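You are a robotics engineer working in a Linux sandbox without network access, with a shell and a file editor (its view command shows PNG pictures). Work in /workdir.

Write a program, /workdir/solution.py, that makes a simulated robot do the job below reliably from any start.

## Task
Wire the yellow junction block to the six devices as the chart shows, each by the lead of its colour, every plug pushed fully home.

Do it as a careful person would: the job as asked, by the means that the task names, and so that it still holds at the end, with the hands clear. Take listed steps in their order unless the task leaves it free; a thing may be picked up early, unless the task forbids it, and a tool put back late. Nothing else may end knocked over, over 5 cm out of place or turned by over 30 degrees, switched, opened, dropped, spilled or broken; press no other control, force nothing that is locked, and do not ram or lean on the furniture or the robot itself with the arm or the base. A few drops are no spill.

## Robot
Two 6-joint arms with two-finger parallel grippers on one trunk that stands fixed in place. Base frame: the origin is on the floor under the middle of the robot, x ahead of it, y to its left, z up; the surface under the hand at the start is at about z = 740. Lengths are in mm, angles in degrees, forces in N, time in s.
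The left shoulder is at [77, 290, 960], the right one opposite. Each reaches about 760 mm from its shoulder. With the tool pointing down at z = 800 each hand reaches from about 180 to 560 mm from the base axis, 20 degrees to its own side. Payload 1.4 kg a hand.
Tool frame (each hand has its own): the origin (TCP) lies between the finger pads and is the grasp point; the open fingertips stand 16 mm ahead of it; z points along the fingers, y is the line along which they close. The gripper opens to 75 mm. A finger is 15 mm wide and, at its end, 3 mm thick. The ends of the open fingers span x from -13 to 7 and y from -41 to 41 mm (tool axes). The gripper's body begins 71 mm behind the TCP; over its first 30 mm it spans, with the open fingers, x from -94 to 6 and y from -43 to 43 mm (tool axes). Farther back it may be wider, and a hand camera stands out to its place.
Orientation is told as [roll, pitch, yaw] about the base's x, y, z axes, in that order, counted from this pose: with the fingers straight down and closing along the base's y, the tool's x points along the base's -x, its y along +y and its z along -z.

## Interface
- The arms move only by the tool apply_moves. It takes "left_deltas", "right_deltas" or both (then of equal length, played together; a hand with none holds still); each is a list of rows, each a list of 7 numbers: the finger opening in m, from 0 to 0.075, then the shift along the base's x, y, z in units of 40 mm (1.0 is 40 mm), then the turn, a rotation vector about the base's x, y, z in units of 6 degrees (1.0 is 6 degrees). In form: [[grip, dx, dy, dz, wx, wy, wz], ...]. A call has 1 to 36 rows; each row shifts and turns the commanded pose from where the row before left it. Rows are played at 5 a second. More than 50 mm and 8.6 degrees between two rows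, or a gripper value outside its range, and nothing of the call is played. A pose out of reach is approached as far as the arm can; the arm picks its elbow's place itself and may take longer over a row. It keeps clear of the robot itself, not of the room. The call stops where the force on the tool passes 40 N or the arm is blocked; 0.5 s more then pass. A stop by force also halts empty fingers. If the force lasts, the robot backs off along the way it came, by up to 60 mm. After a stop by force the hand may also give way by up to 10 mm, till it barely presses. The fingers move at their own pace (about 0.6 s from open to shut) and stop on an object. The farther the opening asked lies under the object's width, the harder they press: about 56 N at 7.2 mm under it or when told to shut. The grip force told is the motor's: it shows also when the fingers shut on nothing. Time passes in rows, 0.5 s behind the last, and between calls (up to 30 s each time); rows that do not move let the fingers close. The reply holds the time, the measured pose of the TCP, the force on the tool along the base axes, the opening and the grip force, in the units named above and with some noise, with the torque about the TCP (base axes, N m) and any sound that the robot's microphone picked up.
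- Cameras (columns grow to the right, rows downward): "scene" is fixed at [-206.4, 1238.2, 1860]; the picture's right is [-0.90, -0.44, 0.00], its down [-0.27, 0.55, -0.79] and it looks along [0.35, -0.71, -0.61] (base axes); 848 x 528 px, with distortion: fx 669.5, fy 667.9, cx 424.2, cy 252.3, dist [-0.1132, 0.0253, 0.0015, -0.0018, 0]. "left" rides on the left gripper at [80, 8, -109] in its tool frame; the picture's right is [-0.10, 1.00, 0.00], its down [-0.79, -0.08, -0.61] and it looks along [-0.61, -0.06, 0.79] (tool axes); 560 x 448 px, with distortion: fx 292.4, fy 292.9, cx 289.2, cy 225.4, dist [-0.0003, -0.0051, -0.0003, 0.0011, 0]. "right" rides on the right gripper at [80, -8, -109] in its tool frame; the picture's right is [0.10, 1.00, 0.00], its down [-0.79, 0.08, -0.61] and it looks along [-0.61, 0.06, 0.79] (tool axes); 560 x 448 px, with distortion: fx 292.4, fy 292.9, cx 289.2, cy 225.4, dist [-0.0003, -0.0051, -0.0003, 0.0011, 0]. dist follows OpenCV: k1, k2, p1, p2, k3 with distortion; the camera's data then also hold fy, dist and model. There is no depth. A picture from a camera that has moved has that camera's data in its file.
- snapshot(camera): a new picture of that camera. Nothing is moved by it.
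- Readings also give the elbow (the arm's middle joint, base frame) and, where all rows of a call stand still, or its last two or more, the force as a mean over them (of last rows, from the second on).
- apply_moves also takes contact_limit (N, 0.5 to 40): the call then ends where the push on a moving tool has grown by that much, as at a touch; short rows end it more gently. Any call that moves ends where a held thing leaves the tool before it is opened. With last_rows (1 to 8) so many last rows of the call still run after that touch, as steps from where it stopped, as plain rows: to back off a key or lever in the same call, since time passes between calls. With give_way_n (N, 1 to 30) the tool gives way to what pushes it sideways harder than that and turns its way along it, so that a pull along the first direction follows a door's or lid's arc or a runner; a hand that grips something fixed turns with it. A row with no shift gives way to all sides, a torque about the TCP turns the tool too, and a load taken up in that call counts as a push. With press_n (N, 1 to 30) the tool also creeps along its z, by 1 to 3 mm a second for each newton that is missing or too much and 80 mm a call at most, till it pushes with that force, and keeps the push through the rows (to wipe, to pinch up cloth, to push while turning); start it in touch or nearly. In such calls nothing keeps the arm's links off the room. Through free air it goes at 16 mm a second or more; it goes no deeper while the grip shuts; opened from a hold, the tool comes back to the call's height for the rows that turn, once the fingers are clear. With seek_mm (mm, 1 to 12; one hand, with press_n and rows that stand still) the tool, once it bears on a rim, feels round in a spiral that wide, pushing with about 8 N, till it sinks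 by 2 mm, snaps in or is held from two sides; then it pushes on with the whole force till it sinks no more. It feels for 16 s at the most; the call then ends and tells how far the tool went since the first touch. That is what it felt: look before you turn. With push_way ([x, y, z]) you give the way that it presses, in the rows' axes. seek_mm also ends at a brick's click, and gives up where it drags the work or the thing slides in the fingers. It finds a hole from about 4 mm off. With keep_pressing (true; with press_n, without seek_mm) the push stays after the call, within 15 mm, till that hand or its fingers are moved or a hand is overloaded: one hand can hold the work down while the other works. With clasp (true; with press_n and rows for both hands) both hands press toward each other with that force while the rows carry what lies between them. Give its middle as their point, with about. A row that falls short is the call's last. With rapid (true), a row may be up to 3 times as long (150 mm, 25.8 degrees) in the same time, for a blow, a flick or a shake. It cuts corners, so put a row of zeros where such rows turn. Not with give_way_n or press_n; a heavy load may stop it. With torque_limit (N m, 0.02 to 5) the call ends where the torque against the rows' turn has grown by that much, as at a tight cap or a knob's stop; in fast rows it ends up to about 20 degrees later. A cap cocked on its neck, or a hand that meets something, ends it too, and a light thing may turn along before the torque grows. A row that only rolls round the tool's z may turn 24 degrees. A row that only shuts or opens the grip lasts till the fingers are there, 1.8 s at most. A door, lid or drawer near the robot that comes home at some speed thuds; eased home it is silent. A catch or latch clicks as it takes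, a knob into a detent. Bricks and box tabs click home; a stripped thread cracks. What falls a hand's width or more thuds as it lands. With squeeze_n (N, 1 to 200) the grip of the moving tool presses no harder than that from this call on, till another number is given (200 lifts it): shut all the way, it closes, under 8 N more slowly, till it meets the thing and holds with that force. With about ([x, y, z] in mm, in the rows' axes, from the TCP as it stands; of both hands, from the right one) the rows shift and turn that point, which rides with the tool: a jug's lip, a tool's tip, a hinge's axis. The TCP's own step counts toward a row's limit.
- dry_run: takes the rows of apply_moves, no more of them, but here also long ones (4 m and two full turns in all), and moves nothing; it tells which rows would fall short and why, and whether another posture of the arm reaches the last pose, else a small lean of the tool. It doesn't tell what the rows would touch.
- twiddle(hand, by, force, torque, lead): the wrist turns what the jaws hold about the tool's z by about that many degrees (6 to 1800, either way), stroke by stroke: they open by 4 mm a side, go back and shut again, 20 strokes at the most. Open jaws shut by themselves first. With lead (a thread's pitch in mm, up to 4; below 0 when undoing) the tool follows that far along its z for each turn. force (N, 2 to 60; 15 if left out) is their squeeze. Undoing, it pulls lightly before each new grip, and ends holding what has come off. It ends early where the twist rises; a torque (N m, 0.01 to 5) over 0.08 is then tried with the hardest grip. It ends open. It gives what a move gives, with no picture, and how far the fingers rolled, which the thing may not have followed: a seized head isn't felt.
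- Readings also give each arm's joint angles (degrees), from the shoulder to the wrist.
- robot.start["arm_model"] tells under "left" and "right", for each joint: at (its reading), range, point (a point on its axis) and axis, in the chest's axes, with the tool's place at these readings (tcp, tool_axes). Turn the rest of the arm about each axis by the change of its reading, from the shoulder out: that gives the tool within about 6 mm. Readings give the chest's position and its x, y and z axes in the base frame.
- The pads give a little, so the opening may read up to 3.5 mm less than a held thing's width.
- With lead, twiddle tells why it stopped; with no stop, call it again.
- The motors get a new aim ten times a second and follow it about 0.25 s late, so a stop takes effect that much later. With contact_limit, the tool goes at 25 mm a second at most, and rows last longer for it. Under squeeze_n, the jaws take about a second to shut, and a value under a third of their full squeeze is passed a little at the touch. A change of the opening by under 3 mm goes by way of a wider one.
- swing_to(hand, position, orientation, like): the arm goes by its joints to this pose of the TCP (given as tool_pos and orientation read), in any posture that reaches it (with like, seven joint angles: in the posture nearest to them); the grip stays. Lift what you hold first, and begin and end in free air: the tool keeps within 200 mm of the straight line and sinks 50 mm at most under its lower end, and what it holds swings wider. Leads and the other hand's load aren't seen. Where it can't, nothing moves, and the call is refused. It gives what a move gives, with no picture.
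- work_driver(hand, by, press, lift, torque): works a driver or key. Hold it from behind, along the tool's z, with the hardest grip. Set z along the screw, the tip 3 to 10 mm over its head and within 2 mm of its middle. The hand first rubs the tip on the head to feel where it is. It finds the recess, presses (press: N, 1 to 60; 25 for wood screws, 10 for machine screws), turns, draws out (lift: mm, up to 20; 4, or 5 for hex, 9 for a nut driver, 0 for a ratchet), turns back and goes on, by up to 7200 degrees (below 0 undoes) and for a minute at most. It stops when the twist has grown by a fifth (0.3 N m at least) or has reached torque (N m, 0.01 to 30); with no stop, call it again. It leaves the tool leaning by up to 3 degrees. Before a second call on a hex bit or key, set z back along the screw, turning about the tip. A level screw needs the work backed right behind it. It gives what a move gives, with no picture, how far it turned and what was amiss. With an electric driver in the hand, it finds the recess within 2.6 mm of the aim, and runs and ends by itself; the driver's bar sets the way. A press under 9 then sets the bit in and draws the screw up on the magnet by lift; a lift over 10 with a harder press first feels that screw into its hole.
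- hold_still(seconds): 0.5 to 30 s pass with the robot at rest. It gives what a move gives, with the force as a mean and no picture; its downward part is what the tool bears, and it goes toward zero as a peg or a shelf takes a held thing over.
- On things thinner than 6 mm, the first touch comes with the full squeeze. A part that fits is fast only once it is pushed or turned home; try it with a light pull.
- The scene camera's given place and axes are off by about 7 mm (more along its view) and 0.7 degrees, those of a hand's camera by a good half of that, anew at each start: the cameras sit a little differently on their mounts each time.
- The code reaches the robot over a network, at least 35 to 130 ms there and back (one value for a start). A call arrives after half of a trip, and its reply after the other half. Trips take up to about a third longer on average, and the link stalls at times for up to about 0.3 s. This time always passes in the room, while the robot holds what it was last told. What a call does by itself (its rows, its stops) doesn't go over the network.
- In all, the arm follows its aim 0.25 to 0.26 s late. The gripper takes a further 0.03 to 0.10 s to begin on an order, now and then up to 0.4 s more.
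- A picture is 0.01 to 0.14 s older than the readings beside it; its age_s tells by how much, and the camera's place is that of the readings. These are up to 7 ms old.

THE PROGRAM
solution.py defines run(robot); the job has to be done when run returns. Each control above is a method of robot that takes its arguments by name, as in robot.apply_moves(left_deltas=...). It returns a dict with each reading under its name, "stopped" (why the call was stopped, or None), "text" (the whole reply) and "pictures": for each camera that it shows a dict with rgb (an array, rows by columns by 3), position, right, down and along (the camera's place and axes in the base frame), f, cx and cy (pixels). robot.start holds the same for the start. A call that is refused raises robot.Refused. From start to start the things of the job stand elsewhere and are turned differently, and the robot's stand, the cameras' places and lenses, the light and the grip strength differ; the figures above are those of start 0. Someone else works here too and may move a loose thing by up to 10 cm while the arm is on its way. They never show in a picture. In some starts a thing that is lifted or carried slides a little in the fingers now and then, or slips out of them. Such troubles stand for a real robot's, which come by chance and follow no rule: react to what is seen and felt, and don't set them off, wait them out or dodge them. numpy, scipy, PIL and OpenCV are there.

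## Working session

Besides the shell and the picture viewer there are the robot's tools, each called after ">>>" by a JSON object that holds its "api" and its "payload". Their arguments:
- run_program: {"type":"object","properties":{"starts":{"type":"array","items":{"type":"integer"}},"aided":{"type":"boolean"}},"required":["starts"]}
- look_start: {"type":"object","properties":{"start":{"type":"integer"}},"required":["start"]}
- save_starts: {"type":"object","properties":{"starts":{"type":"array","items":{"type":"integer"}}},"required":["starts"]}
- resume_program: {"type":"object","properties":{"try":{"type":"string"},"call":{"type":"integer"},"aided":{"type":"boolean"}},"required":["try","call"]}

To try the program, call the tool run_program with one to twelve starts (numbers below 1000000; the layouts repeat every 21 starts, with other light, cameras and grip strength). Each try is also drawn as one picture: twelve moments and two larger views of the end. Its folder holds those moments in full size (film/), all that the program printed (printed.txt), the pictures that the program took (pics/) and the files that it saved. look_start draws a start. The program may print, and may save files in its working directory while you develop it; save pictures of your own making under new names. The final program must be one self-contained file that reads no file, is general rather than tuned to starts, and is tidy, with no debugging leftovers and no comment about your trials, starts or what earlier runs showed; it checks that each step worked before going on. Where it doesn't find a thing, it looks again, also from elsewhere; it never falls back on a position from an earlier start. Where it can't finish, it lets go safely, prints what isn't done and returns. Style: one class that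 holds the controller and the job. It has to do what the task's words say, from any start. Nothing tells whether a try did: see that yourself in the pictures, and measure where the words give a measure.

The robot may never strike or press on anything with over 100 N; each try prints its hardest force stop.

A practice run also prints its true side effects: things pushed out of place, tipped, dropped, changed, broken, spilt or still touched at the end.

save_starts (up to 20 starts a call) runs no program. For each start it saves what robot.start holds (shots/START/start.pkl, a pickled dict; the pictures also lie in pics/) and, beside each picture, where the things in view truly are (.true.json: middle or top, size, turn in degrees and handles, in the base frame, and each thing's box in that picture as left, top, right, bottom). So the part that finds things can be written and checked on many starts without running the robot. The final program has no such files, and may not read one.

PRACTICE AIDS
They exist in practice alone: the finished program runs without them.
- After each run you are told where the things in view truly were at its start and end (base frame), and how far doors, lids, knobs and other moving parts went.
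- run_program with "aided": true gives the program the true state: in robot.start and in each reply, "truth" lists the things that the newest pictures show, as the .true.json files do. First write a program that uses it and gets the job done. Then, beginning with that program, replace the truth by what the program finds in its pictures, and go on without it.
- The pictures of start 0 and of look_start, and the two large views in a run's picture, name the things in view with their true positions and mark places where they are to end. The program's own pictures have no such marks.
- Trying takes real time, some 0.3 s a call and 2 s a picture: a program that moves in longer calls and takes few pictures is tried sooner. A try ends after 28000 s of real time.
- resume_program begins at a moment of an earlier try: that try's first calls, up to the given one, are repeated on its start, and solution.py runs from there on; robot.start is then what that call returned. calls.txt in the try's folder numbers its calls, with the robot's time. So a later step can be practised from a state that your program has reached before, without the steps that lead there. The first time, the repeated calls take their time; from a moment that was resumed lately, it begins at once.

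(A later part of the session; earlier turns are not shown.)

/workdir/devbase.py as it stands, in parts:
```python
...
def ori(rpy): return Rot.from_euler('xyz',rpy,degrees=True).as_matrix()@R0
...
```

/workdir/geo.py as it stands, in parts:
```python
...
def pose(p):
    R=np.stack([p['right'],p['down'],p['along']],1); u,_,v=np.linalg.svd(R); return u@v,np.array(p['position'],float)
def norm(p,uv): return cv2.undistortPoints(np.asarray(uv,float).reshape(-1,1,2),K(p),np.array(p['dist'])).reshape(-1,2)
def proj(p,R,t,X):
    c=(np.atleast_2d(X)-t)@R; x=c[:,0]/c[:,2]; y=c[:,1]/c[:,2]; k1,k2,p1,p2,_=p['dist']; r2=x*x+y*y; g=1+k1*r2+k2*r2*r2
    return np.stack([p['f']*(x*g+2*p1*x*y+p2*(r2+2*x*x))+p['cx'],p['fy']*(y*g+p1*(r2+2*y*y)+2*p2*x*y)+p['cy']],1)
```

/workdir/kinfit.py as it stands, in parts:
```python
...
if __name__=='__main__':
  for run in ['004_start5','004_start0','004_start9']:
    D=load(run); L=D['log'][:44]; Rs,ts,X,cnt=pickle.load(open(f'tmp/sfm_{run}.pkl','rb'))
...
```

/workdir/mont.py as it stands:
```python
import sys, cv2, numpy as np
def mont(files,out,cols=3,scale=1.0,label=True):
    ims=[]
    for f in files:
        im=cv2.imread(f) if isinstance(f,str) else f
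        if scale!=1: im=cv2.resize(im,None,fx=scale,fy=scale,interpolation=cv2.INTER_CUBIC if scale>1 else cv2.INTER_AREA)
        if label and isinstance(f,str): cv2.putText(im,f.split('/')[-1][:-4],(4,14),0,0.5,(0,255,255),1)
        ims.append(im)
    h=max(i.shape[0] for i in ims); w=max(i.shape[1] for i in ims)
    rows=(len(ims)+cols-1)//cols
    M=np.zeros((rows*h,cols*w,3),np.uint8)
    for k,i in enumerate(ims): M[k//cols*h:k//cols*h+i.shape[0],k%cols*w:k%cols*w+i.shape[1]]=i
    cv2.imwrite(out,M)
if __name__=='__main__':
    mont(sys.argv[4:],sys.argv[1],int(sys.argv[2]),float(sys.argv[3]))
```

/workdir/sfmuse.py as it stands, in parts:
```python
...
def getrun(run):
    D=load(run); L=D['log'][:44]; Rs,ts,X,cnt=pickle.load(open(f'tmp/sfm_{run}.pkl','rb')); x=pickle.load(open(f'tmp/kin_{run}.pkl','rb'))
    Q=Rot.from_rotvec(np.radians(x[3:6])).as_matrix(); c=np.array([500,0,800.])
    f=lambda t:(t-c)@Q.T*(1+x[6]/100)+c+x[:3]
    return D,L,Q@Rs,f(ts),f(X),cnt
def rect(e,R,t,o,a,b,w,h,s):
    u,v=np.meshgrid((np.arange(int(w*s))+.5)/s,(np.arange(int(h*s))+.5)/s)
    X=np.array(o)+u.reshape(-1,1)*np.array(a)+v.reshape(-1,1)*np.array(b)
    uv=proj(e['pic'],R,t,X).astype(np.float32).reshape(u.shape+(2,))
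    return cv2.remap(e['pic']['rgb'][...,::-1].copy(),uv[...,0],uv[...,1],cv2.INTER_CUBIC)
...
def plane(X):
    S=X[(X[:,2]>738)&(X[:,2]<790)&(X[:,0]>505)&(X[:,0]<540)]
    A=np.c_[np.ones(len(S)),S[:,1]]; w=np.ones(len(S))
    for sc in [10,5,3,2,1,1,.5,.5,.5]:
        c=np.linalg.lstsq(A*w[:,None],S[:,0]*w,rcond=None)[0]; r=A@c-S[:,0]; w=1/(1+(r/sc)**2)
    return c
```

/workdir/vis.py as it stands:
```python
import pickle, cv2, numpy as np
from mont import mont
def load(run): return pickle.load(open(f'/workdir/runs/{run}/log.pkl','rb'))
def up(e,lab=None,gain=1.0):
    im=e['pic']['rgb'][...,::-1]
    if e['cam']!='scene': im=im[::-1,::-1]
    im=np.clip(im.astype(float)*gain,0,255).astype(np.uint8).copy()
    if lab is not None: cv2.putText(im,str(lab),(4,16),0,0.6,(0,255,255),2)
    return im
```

View /workdir/tmp/a.png

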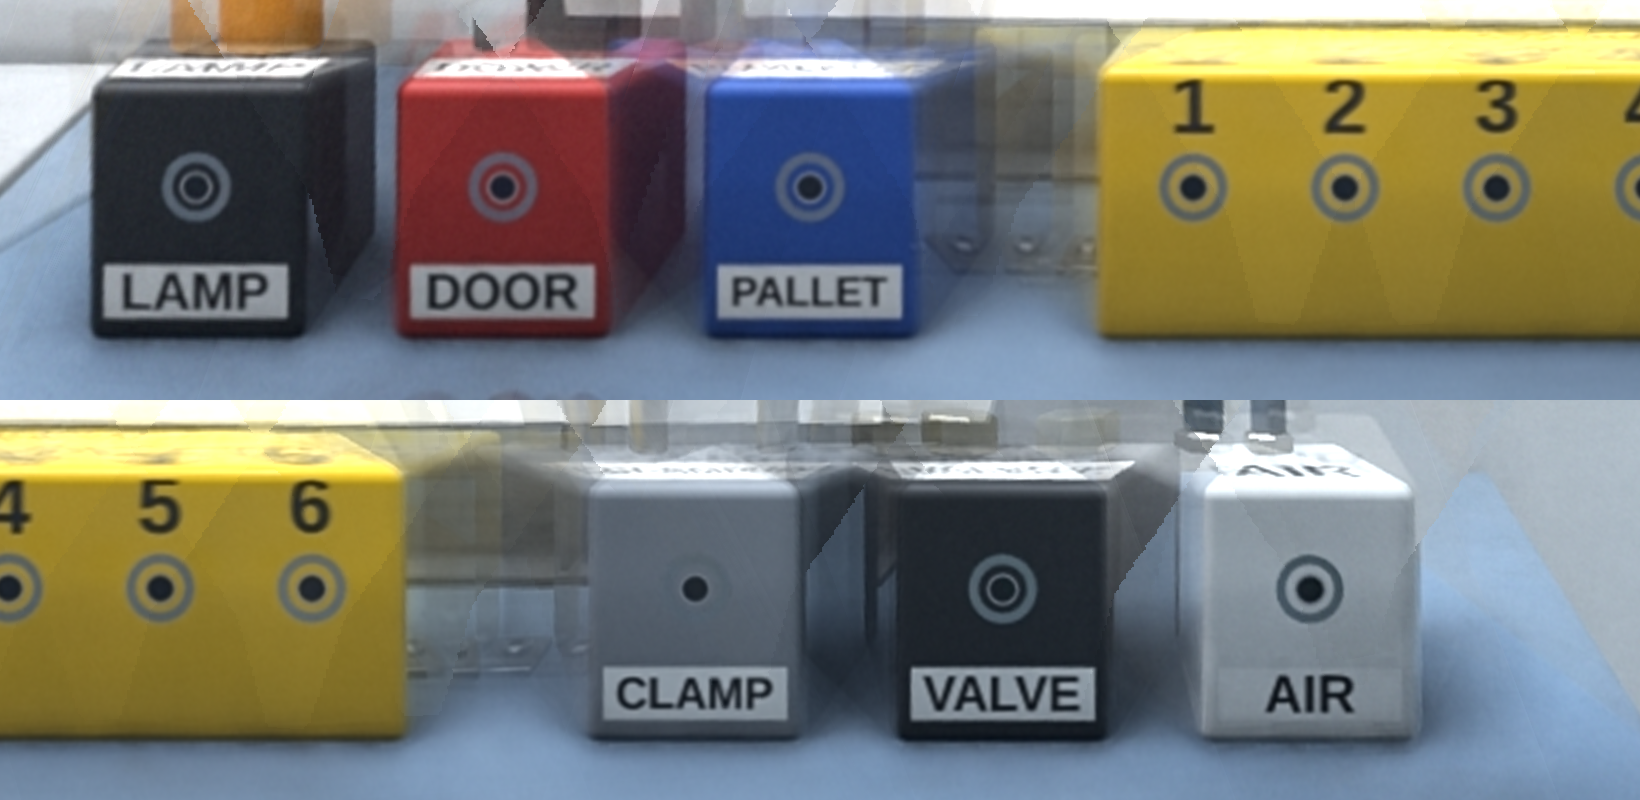

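```bash
cd /workdir; cat > t1.py <<'E'
from sfmuse import *
import json
def centre(im,c,s):
    f=cv2.GaussianBlur(im.astype(np.float32),(0,0),1.0); gx=cv2.Sobel(f,-1,1,0); gy=cv2.Sobel(f,-1,0,1)
    v,u=np.mgrid[:im.shape[0],:im.shape[1]]; c=np.array(c,float)
    for _ in range(6):
        m=np.hypot(u-c[0],v-c[1])<10*s
        xx=(gx[m]**2).sum(1); yy=(gy[m]**2).sum(1); xy=(gx[m]*gy[m]).sum(1)
        A=np.array([[yy.sum(),-xy.sum()],[-xy.sum(),xx.sum()]]); b=np.array([(yy*u[m]-xy*v[m]).sum(),(xx*v[m]-xy*u[m]).sum()])
        c=np.linalg.solve(A,b)
    return c
np.set_printoptions(precision=2,suppress=True,linewidth=200)
for run,y0 in [('004_start5',None),('004_start0',None),('004_start9',None)]:
    im=cv2.imread(f'tmp/ortho_{run}.png'); g=cv2.cvtColor(im,cv2.COLOR_BGR2GRAY).astype(np.float32)
    ref=cv2.cvtColor(cv2.imread('tmp/ortho_004_start9.png'),cv2.COLOR_BGR2GRAY).astype(np.float32)[140:240,1100:2040]
    _,_,_,loc=cv2.minMaxLoc(cv2.matchTemplate(g,ref,cv2.TM_CCOEFF_NORMED)); sh=np.array(loc)-[1100,140]
    sc={'004_start5':1.012,'004_start0':0.99,'004_start9':1}[run]
    C=np.array([centre(im,[1573+sh[0]+(x-1573)*sc,187+sh[1]],4) for x in [196,503,810,1193,1345,1497,1649,1800,1951,2335,2642,2950]])/4
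    y=C[:,0]-C[3:9,0].mean(); print(run,y*190/(y[8]-y[3]),'pitch',(y[8]-y[3])/5,'z',820-C[:,1],'centre y',420-C[3:9,0].mean())
    # table orthophoto with true plugs
    D,L,Rs,ts,X,cnt=getrun(run)
    S=X[(X[:,0]<500)&(abs(X[:,2]-745)<15)]; print('  plug-level z',np.median(S[:,2]))
    zt=np.mean(820-C[:,1])-38
    tr={(t['name'],tuple(t['centre'])):t for e in L for t in e['truth'] if 'plug' in t['name']}
    out=[]
    for t in list(tr.values()):
        c=np.array(t['centre']); a=np.radians(t['yaw']+90); d=np.array([np.cos(a),np.sin(a),0]); n=np.array([-d[1],d[0],0]); c[2]=zt+7
        best=min([i for i in range(44) if cnt[i]>55 and ts[i][2]>950],key=lambda i:np.linalg.norm(proj(L[i]['pic'],Rs[i],ts[i],c)[0]-[289,90]))
        p=rect(L[best],Rs[best],ts[best],c+d*45+n*20,-n,-d,40,100,4); cv2.drawMarker(p,(80,180),(0,0,255)); cv2.putText(p,'%d %d'%(c[0],c[1]),(2,14),0,.5,(0,255,255)); out.append((c[1],p))
    cv2.imwrite(f'tmp/p_{run}.png',np.hstack([p for _,p in sorted(out,key=lambda x:-x[0])]))
mont([f'tmp/p_004_start{k}.png' for k in (0,9)],'tmp/a.png',1,label=False)
E
python3 t1.py 2>&1 | grep -v -i warn
```

```text
004_start5 [-344.09 -267.51 -190.79  -94.98  -56.97  -19.     18.99   56.95   95.02  191.06  268.1   345.02] pitch 38.008258257109276 z [777.06 777.27 777.37 777.35 777.39 777.45 777.48 777.47 777.58 777.73 777.95 777.85] centre y 7.640922202007289
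  plug-level z 748.7005137797262
004_start0 [-345.08 -268.07 -191.07  -95.05  -56.99  -19.     19.04   57.05   94.95  190.78  267.5   344.43] pitch 38.00328829536828 z [770.22 770.25 770.33 770.41 770.45 770.5  770.49 770.53 770.57 770.6  770.86 770.94] centre y 15.498518021290636
  plug-level z 741.6571488032984
004_start9 [-344.71 -267.95 -191.02  -95.03  -57.01  -18.98   19.03   57.02   94.97  191.    267.99  344.93] pitch 37.932915023192436 z [773.36 773.31 773.29 773.15 773.08 773.08 773.05 773.01 772.95 772.86 772.85 772.78] centre y 26.94877217124531
  plug-level z 744.483905983943
```

View /workdir/tmp/a.png

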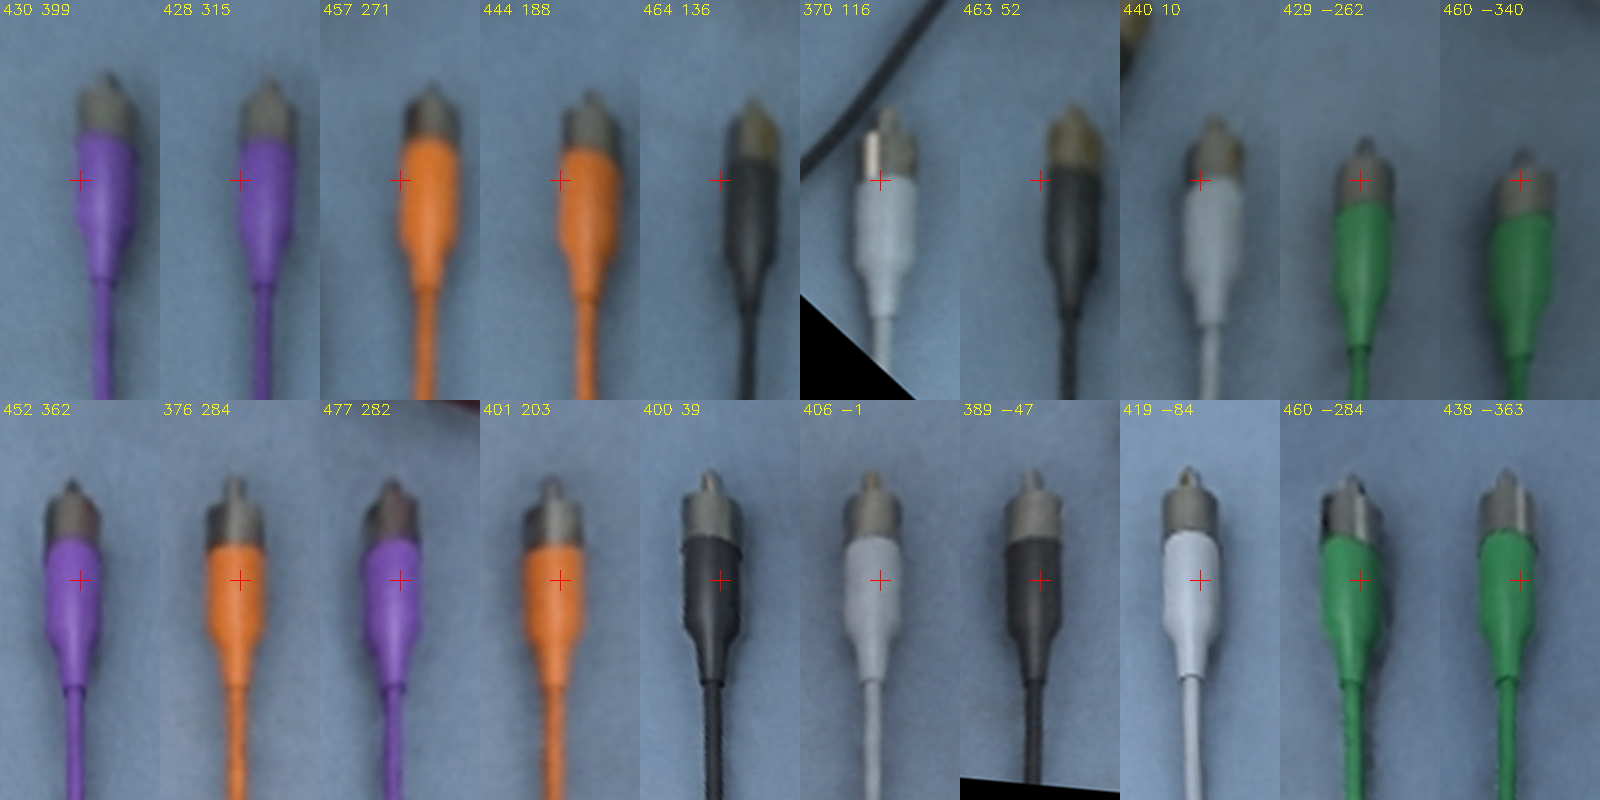

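```bash
cd /workdir; python3 - <<'E'
from vis import *; from geo import *
ims=[]
for s,h in [(3,'left'),(7,'left'),(5,'right'),(9,'right')]:
    d=pickle.load(open(f'shots/{s}/start.pkl','rb')); p=d['pictures'][h]
    R,t=pose(p); T=ori(d[h+'_orientation']); tp=np.array(d[h+'_tool_pos'])
    print(h,np.round(T.T@(t-tp),2),np.round((T.T@R).T,4).tolist())
    im=np.clip((p['rgb'][...,::-1]/255.)**0.6*300,0,255).astype(np.uint8)[150:380,130:450]
    im=cv2.resize(im,None,fx=2.8,fy=2.8,interpolation=cv2.INTER_CUBIC)
    for y in (-37.5,37.5):
        for q in [(7,y,16),(7,y,0),(7,y,-20),(7,y,-40),(-3,y,16)]:
            uv=(proj(p,R,t,tp+T@np.array(q))[0]-[130,150]+.5)*2.8
            cv2.circle(im,tuple(np.int32(uv)),2,(0,0,255),-1)
    ims.append(im)
mont(ims,'tmp/a.png',2)
E
```

```text
left [  79.2     7.4  -109.68] [[-0.0976, 0.9952, -0.0005], [-0.7877, -0.0775, -0.6112], [-0.6083, -0.0592, 0.7915]]
left [  80.61    7.66 -109.79] [[-0.0993, 0.9951, 0.0004], [-0.7869, -0.0783, -0.612], [-0.609, -0.0611, 0.7908]]
right [  80.11   -7.33 -109.28] [[0.0992, 0.9951, -0.0005], [-0.7865, 0.0781, -0.6127], [-0.6096, 0.0612, 0.7903]]
right [  80.34   -7.25 -109.18] [[0.0981, 0.9952, 0.0006], [-0.7879, 0.078, -0.6108], [-0.6079, 0.0594, 0.7918]]
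```

View /workdir/tmp/a.png

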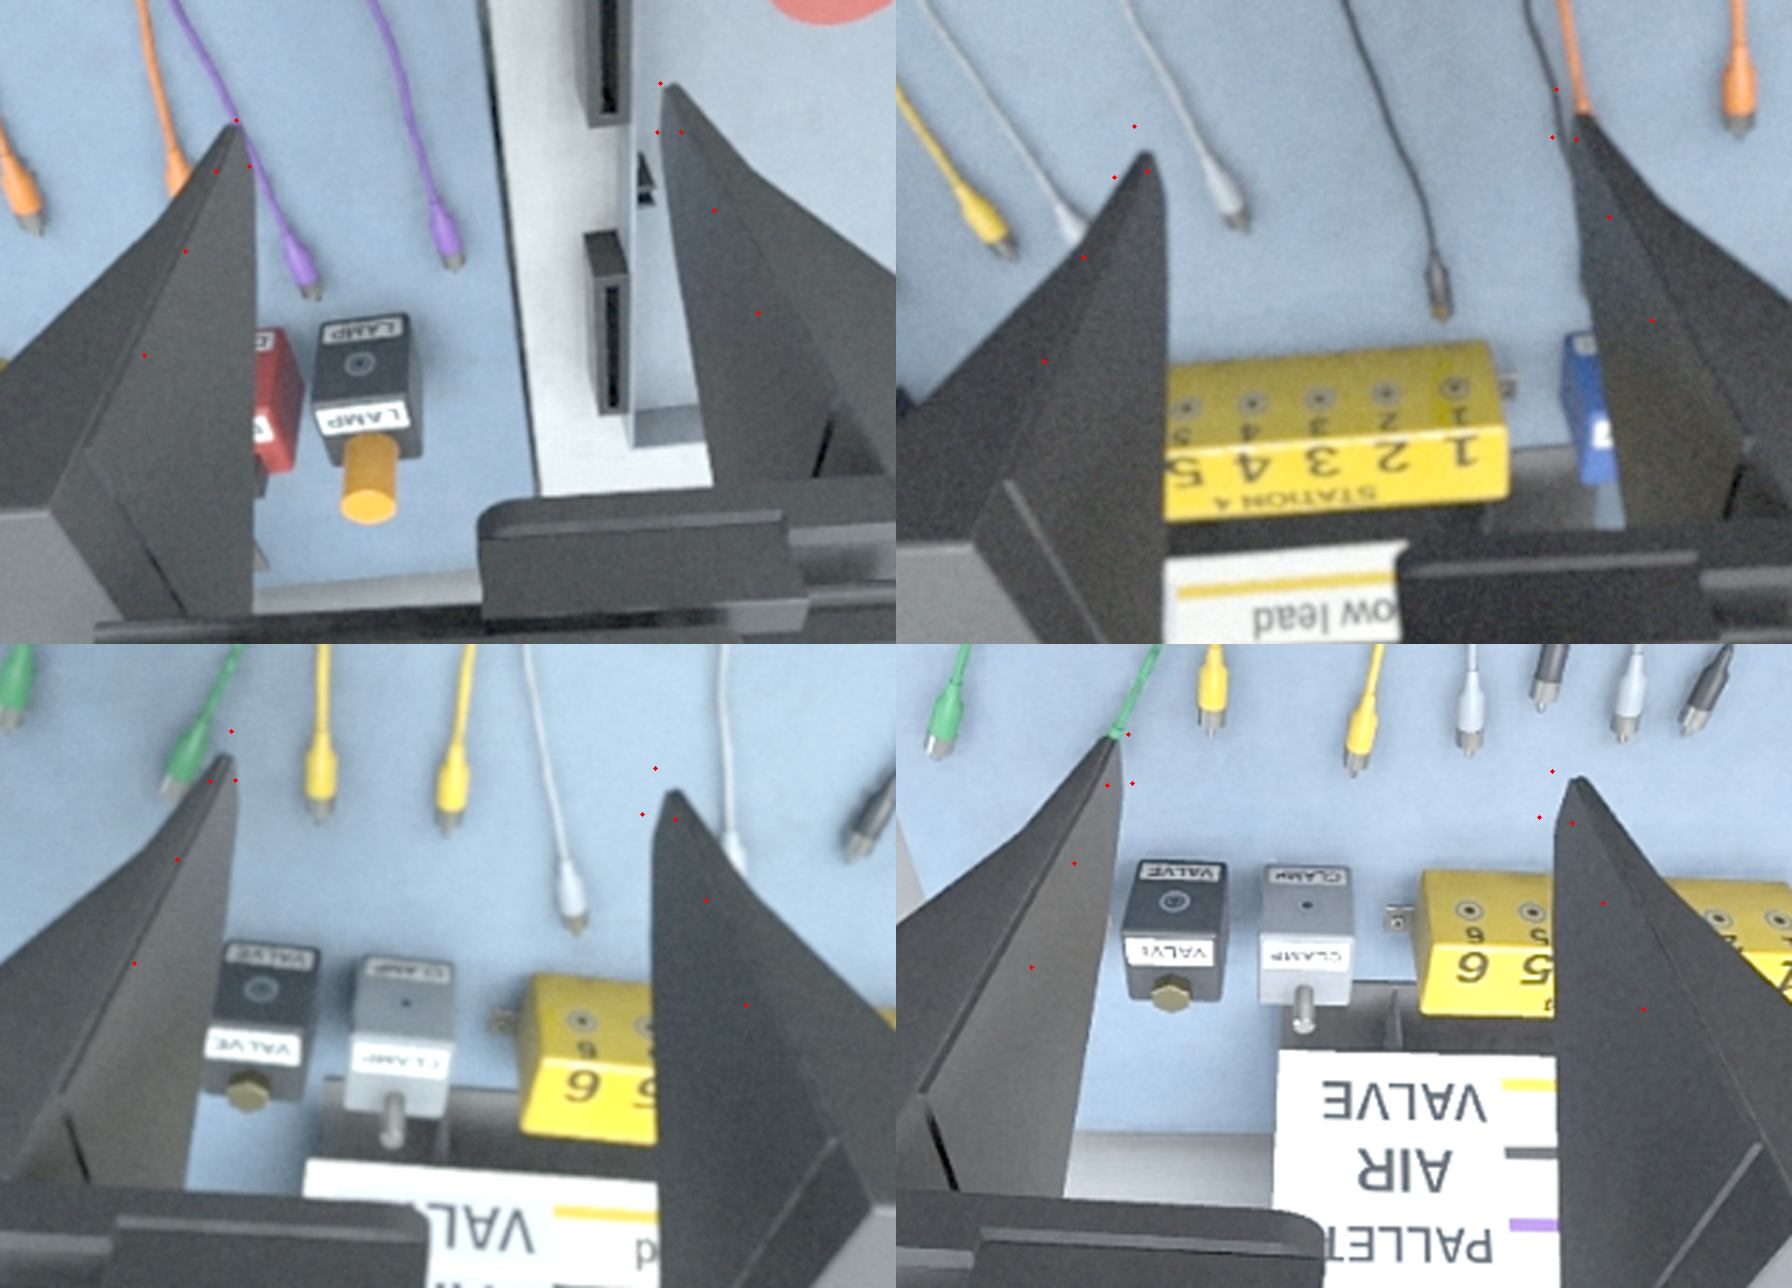

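```bash
cd /workdir; python3 - <<'E'
from vis import *; from geo import *
np.set_printoptions(precision=3,suppress=True,linewidth=200)
for run in ['004_start5','004_start0','004_start9']:
  L=load(run)['log'][:44]
  for h in ('left','right'):
    o=[]
    for e in L:
        if e['cam']!=h: continue
        R,t=pose(e['pic']); T=ori(e['read'][h+'_orientation']); tp=np.array(e['read'][h+'_tool_pos'])
        o.append(np.r_[T.T@(t-tp),Rot.from_matrix(T.T@R).as_euler('ZXZ',degrees=True)])
    print(run,h,np.mean(o,0),np.std(o,0))
E
```

```text
004_start5 left [  80.233    6.968 -109.802  -84.606   37.741 -179.818] [0.272 0.252 0.151 0.069 0.024 0.067]
004_start5 right [  80.051   -7.6   -109.222  -95.751   37.773 -163.495] [ 0.157  0.166  0.16   0.061  0.025 74.944]
004_start0 left [  79.35     8.196 -109.278  -84.412   37.714   32.72 ] [  0.17    0.222   0.2     0.057   0.032 176.956]
004_start0 right [  80.73    -7.952 -109.147  -95.623   37.699  -32.708] [  0.176   0.163   0.199   0.051   0.026 176.96 ]
004_start9 left [  80.171    6.888 -109.805  -84.464   37.674   32.707] [  0.267   0.147   0.228   0.056   0.025 176.945]
004_start9 right [  80.002   -7.545 -109.166  -95.668   37.678    0.001] [  0.162   0.153   0.165   0.048   0.03  179.958]
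```

```bash
mkdir -p /workdir/src; cd /workdir; cat > src/a_head.py <<'E'
"""Wires the junction block to the six devices as the chart shows.

Places are in mm in the station frame: its origin is on the bench under the middle
of the block's front face, x points into the sockets, y to the left and z up.
Poses are 4 x 4 matrices.
"""
from itertools import combinations, permutations
from types import SimpleNamespace

import cv2
import numpy as np
from scipy.optimize import least_squares, linear_sum_assignment
from scipy.spatial.transform import Rotation

SIDE = {"left": 1, "right": -1}
JOINTS = [0, 1, 3, 4, 5, 6]        # the readings that stand for real joints
BENCH_Z = 740.0                    # in the base frame, refined by the cameras
SOCKET_Z = 38.0
SOCKET_PITCH = 38.0
OPEN = 75.0
FINGERTIP = np.array([6.5, 0.0, 16.0])   # rear corner of the fingertips, tool frame
X, Y, Z = np.eye(3)


class Trouble(Exception):
    """A step did not work."""


# ---------------------------------------------------------------- geometry

def unit(v):
    return v / np.linalg.norm(v)


def spin(vector):
    """Rotation matrix of a rotation vector in degrees."""
    return cv2.Rodrigues(np.radians(np.asarray(vector, float)))[0]


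def turn_of(matrix):
    """Rotation vector, in degrees, of a rotation matrix."""
    return Rotation.from_matrix(matrix).as_rotvec(degrees=True)


def frame(rotation=np.eye(3), place=(0, 0, 0)):
    pose = np.eye(4)
    pose[:3, :3], pose[:3, 3] = rotation, place
    return pose


def inverse(pose):
    return frame(pose[:3, :3].T, -pose[:3, :3].T @ pose[:3, 3])


def carry(pose, points):
    return np.asarray(points, float) @ pose[:3, :3].T + pose[:3, 3]


def shifted(pose, by):
    return frame(pose[:3, :3], pose[:3, 3] + by)


def tool_pose(place, lean=0.0, yaw=0.0, roll=0.0):
    """Fingers down, leant forward by `lean` and then turned by `yaw` degrees."""
    return frame(spin(yaw * Z) @ spin(-lean * Y) @ spin(roll * X) @ np.diag([-1.0, 1, -1]), place)


def gap(pose, goal):
    """Shift and turn that take `pose` to `goal`."""
    return goal[:3, 3] - pose[:3, 3], turn_of(goal[:3, :3] @ pose[:3, :3].T)


def heading(direction):
    return np.degrees(np.arctan2(direction[1], direction[0]))


def level(yaw):
    return np.array([np.cos(np.radians(yaw)), np.sin(np.radians(yaw)), 0.0])


def forward(model, angles):
    """Tool pose, joint axes and points on them for six joint angles."""
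    rotation, place, axes, points = np.eye(3), np.zeros(3), [], []
    for axis, point, angle in zip(model.axes, model.points, angles - model.angles):
        axes.append(rotation @ axis)
        points.append(rotation @ point + place)
        rotation = rotation @ spin(axis * angle)
        place = points[-1] - rotation @ point
    return frame(rotation, place) @ model.tool, np.array(axes), np.array(points)


def backward(model, goal, angles):
    """Joint angles near `angles` that put the tool at `goal`, or None."""
    for _ in range(25):
        pose, axes, points = forward(model, angles)
        shift, turn = gap(pose, goal)
        if np.abs(shift).max() < 0.01 and np.abs(turn).max() < 0.002:
            return angles
        jacobian = np.vstack([np.radians(np.cross(axes, pose[:3, 3] - points)).T, 4 * axes.T])
        step = np.linalg.solve(jacobian.T @ jacobian + 1e-3 * np.eye(6), jacobian.T @ np.r_[shift, 4 * turn])
        angles = angles + step * min(1.0, 25 / np.abs(step).max())
    return None


def hand_weight(model, angles):
    """Torque of the hand's own weight about each joint, in N m; the joints yield to it."""
    pose, axes, points = forward(model, angles)
    middle = (2 * points[5] + pose[:3, 3]) / 3
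    return np.einsum("ij,ij->i", axes, np.cross(middle - points, -Z)) * 0.01


# ---------------------------------------------------------------- pictures

def project(lens, camera, points):
    """Pixels at which a camera at pose `camera` sees `points`."""
    seen = (np.asarray(points, float) - camera[:3, 3]) @ camera[:3, :3]
    depth = np.maximum(seen[..., 2], 1.0)
    x, y = np.clip(seen[..., 0] / depth, -2, 2), np.clip(seen[..., 1] / depth, -2, 2)
    k1, k2, p1, p2 = lens["dist"][:4]
    r2 = x * x + y * y
    bulge = 1 + k1 * r2 + k2 * r2 * r2
    return np.stack([lens["f"] * (x * bulge + 2 * p1 * x * y + p2 * (r2 + 2 * x * x)) + lens["cx"],
                     lens["fy"] * (y * bulge + p1 * (r2 + 2 * y * y) + 2 * p2 * x * y) + lens["cy"]], -1)


def rays(lens, camera, pixels):
    matrix = np.array([[lens["f"], 0, lens["cx"]], [0, lens["fy"], lens["cy"]], [0, 0, 1]])
    flat = cv2.undistortPoints(np.asarray(pixels, float).reshape(-1, 1, 2), matrix, np.asarray(lens["dist"], float))
    return np.c_[flat.reshape(-1, 2), np.ones(len(flat))] @ camera[:3, :3].T


def on_plane(lens, camera, pixels, normal, offset):
    """Where the rays through `pixels` meet the plane normal . p = offset."""
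    ray = rays(lens, camera, pixels)
    return camera[:3, 3] + ray * ((offset - camera[:3, 3] @ normal) / (ray @ normal))[:, None]


def sample(image, pixels):
    """Values of `image` at an array of pixels (rows by columns by 2); NaN outside."""
    pixels = pixels.astype(np.float32)
    return cv2.remap(image.astype(np.float32, copy=False), pixels[..., 0], pixels[..., 1], cv2.INTER_LINEAR,
                     borderMode=cv2.BORDER_CONSTANT, borderValue=(np.nan,) * 3)


def grid(origin, across, down, columns, rows):
    """Points of a plane: `across` and `down` are the steps from one to the next."""
    return origin + np.arange(rows)[:, None, None] * down + np.arange(columns)[None, :, None] * across


def peaks(score, radius, least):
    """Rows and columns of the local maxima of `score`, best first."""
    top = cv2.dilate(score, np.ones((2 * radius + 1,) * 2, np.uint8))
    found = np.argwhere((score >= top) & (score > least))
    return found[np.argsort(-score[tuple(found.T)])]


def find_rings(patch, scale):
    """Centres (column, row) of the sockets in a head-on picture with `scale` pixels per mm.

    All edges of a socket are circles about one centre, and its middle is dark.
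    """
    smooth = cv2.GaussianBlur(np.sqrt(patch), (0, 0), 0.35 * scale)
    gx, gy = (np.nan_to_num(cv2.Sobel(smooth, -1, *order)) for order in ((1, 0), (0, 1)))
    xx, yy, xy = (gx * gx).sum(2), (gy * gy).sum(2), (gx * gy).sum(2)
    damp = 1 / np.sqrt(xx + yy + 1e-3)
    reach = int(10.5 * scale)
    v, u = np.mgrid[-reach:reach + 1, -reach:reach + 1].astype(np.float32)
    radius, angle = np.hypot(u, v) / scale, np.arctan2(v, u)
    band = ((radius > 1.5) & (radius < 10)) / np.maximum(radius, 3)
    radial = (cv2.filter2D((xx - yy) * damp, -1, band * np.cos(2 * angle))
              + cv2.filter2D(2 * xy * damp, -1, band * np.sin(2 * angle)))
    score = radial / (cv2.filter2D((xx + yy) * damp, -1, band) + 0.25 * band.sum())
    rim = (np.abs(radius - 3.2) < 0.8).astype(np.float32)
    for part in (np.maximum(np.cos(angle - way), 0) * rim for way in np.arange(4) * np.pi / 2):
        outward = cv2.filter2D(gx.sum(2), -1, part * np.cos(angle)) + cv2.filter2D(gy.sum(2), -1, part * np.sin(angle))
        score[outward < 0.4 * part.sum()] = 0
    centres = []
    for row, column in peaks(score, reach, 0.5):
        if min(row, column, score.shape[0] - 1 - row, score.shape[1] - 1 - column) < reach:
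            continue
        window = np.s_[row - reach:row + reach + 1, column - reach:column + reach + 1]
        a, b, c, centre = xx[window], yy[window], xy[window], np.zeros(2)
        for _ in range(4):
            du, dv = u - centre[0], v - centre[1]
            askew = (b * du * du - 2 * c * du * dv + a * dv * dv) / (a + b + 1e-6)
            weight = (np.hypot(du, dv) < 10 * scale) / (1 + askew / (0.8 * scale) ** 2) ** 2
            normal = np.array([[(weight * b).sum(), -(weight * c).sum()], [-(weight * c).sum(), (weight * a).sum()]])
            centre = np.linalg.solve(normal, [(weight * (b * u - c * v)).sum(), (weight * (a * v - c * u)).sum()])
        centres.append(centre + (column, row))
    return np.reshape(centres, (-1, 2))
E
cat > t2.py <<'E'
exec(open('src/a_head.py').read())
from sfmuse import getrun, plane, mont
import time
out=[]
for run in ['004_start5','004_start0','004_start9']:
    D,L,Rs,ts,Xp,cnt=getrun(run); c=plane(Xp); y0={'004_start5':7.64,'004_start0':15.5,'004_start9':26.95}[run]; z0={'004_start5':777.45,'004_start0':770.5,'004_start9':773.05}[run]-38
    S=frame(spin(-np.degrees(c[1])*Z),(c[0]+c[1]*y0,y0,z0))
    ys=np.array([345,268,191,95,57,19,-19,-57,-95,-191,-268,-345.]); err=[];fp=0;t0=time.time()
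    for i,e in enumerate(L):
        if cnt[i]<55: continue
        cam=inverse(S)@frame(Rs[i],ts[i]); s=2
        G=grid(np.array([0,420,80.]),-Y/s,-Z/s,840*s,90*s)
        patch=sample(e['pic']['rgb'],project(e['pic'],cam,G))
        C=find_rings(patch,s); P=np.c_[420-C[:,0]/s,80-C[:,1]/s]
        for p in P:
            k=np.argmin(abs(ys-p[0])); d=p-[ys[k],38]
            if np.hypot(*d)<3: err.append(d)
            else: fp+=1; print('fp',i,p)
        if run=='004_start0' and i%4==0:
            im=np.nan_to_num(patch[...,::-1]).astype(np.uint8).copy()
            for p in C: cv2.circle(im,tuple(np.int32(p)),24,(0,0,255),1)
            out.append(im)
    print(run,len(err),fp,np.mean(err,0),np.std(err,0),(time.time()-t0)/40)
mont(out[:7],'tmp/a.png',1)
E
python3 t2.py
```

```text
fp 3 [174.81767488  12.78518693]
fp 3 [207.75044381  11.76784581]
fp 4 [208.13004725  11.71863258]
fp 4 [362.25931336  54.56217803]
fp 4 [407.97778356  55.94316944]
fp 5 [-172.94339579   11.29109025]
fp 6 [329.9821396   13.26946169]
fp 7 [329.97254241  13.05605709]
fp 9 [-208.35786967   12.91845301]
fp 9 [-285.79611939   57.34683122]
fp 10 [-207.25870122   13.30284024]
fp 11 [-207.43836354   13.54736525]
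fp 13 [329.835326    13.36661063]
fp 13 [207.27342318  12.73576638]
fp 14 [329.74493121  13.29401404]
fp 14 [361.68779826  55.75971342]
fp 15 [329.93188401  12.8918575 ]
fp 15 [207.25555492  12.69149225]
fp 17 [206.9170199   12.68398705]
fp 17 [138.91848027  43.90292899]
fp 18 [-285.1091591    56.36454175]
fp 18 [-251.46014086   11.1338542 ]
fp 19 [-207.52538715   13.42028277]
fp 21 [-251.45103268   11.91171037]
fp 22 [-94.68496859  59.19260741]
fp 22 [-348.80106547   11.45441261]
fp 22 [-21.32030576  56.65688805]
fp 24 [174.19415604  11.96969357]
fp 24 [253.21754326  11.90888209]
fp 25 [174.51271937  11.88794157]
fp 25 [-153.67074403   16.75739785]
fp 27 [-252.77913716   11.09440235]
fp 27 [-94.52902401  57.44901718]
fp 29 [-207.19028221   13.14244035]
fp 30 [-36.84926681  37.3195826 ]
fp 31 [207.64196346  11.98678035]
fp 31 [173.85980188  11.64798612]
fp 33 [-251.87942356   11.0852936 ]
fp 33 [-207.73212163   13.39956304]
fp 34 [-284.31223842   10.8999024 ]
fp 36 [-207.60146963   13.44938281]
fp 37 [-284.57663877   11.06271042]
fp 41 [-111.72722865   16.45043957]
fp 42 [-111.15337656   26.39414397]
fp 42 [-284.56026325   11.08798099]
fp 43 [174.54814783  11.88358061]
fp 43 [-21.34035392  56.14289585]
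004_start5 286 47 [ 0.08532354 -0.10774475] [0.37851954 0.23129958] 0.1665130376815796
fp 0 [175.06032007  12.93736926]
fp 1 [-93.67892833  57.32732248]
fp 1 [174.54100488  11.55333672]
fp 1 [208.09861695  11.72634777]
fp 2 [-70.96476394  53.69652618]
fp 2 [-251.11021825   10.834325  ]
fp 2 [181.81770501  11.80116349]
fp 2 [83.15866465 58.07710421]
fp 2 [-174.08653231   10.67373626]
fp 3 [174.81196875  11.91150491]
fp 3 [208.23831564  11.47521146]
fp 4 [174.77352854  12.54541039]
fp 5 [-92.5555302   56.56148763]
fp 5 [111.72091238  41.65028389]
fp 5 [ 3.7257914  34.36606708]
fp 5 [-17.69984938  56.79430855]
fp 5 [175.00778489  12.41707541]
fp 6 [330.11431434  12.82157068]
fp 7 [208.68734183  12.17543089]
fp 9 [-251.83911482   10.73134973]
fp 11 [-207.55454407   12.93505074]
fp 12 [-37.05258679  31.26543998]
fp 13 [330.52062714  13.15891202]
fp 14 [379.47635776  41.28793481]
fp 14 [330.47588561  12.99015389]
fp 15 [330.5401729   12.74220114]
fp 17 [208.28164072  11.92565399]
fp 18 [-281.95127184   53.00421272]
fp 18 [-105.51355004   24.18043007]
fp 18 [-250.0916304    12.18222405]
fp 19 [327.52845474  12.70158705]
fp 19 [208.21175584  11.56051662]
fp 21 [-93.40361306  57.26598385]
fp 21 [310.9084225   67.11823988]
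fp 23 [175.41042928  11.37993356]
fp 28 [-283.82397739   10.38120618]
fp 28 [-249.39166077   56.95823207]
fp 29 [-206.97656026   13.09437854]
fp 30 [-207.29999463   13.09464607]
fp 33 [-207.38607258   13.03451822]
fp 34 [-284.08330314   10.60659961]
fp 34 [-207.30715551   13.15152976]
fp 35 [-283.89625555   10.87466305]
fp 36 [-207.33496092   13.18728431]
fp 41 [-283.92057804   10.342761  ]
fp 41 [-207.48083565   13.24297337]
fp 42 [-283.73114149   10.72561897]
fp 43 [174.89102306  12.25970497]
004_start0 293 48 [ 0.09720949 -0.0682816 ] [0.35033519 0.22945974] 0.16440193057060243
fp 1 [-284.52571108   56.11947575]
fp 2 [-40.56053236  32.56658482]
fp 3 [92.03533674 38.63371033]
fp 4 [207.1386798  11.545045 ]
fp 5 [329.47342864  13.6183234 ]
fp 6 [329.9707378  13.5677966]
fp 7 [329.7181048   13.47849707]
fp 8 [-207.02879333   12.86141459]
fp 9 [-207.08142173   12.72433529]
fp 10 [-207.0365085    12.89816848]
fp 10 [-283.78490501   10.35963118]
fp 11 [-207.35410998   12.83251364]
fp 13 [329.41636032  13.94154656]
fp 14 [329.66541217  13.72534238]
fp 15 [329.58579585  13.62670957]
fp 17 [207.8280912   13.37128365]
fp 17 [330.31182054  14.2268285 ]
fp 18 [-108.50969505   41.71493381]
fp 19 [207.18252072  12.30626774]
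fp 24 [-207.61686307   12.75740474]
fp 25 [-206.85990793   12.48072304]
fp 25 [-140.47125807   49.01374985]
fp 26 [-283.50420197    9.80080261]
fp 26 [-207.13214355   12.63727339]
fp 27 [-358.65294559   30.72793221]
fp 28 [-284.10876862   10.24194434]
fp 29 [-137.54495187   25.83694229]
fp 29 [-207.34543335   12.75957036]
fp 30 [-207.40055787   12.86037833]
fp 32 [207.62903511  56.85851038]
fp 32 [-94.44445646  56.53748201]
fp 33 [-207.0447881    12.84723717]
fp 33 [108.18963686  51.85540178]
fp 34 [-207.15262719   12.8573469 ]
fp 34 [-283.78182956   10.01077437]
fp 35 [-283.65846437   10.45393975]
fp 36 [-206.79591633   12.9866655 ]
fp 37 [-206.81198049   12.75242712]
fp 37 [-385.97388722   58.81274577]
fp 37 [-283.62431485   10.02785253]
fp 41 [-207.14309407   12.93711168]
fp 42 [-206.822693     12.97291831]
fp 42 [-129.76129847   31.63706009]
fp 42 [-95.65565327  57.12625415]
fp 43 [-175.23672216   11.95587806]
fp 43 [222.36727792  16.35607183]
004_start9 300 46 [-0.09537244 -0.09971964] [0.46298035 0.23162968] 0.15944610834121703
```

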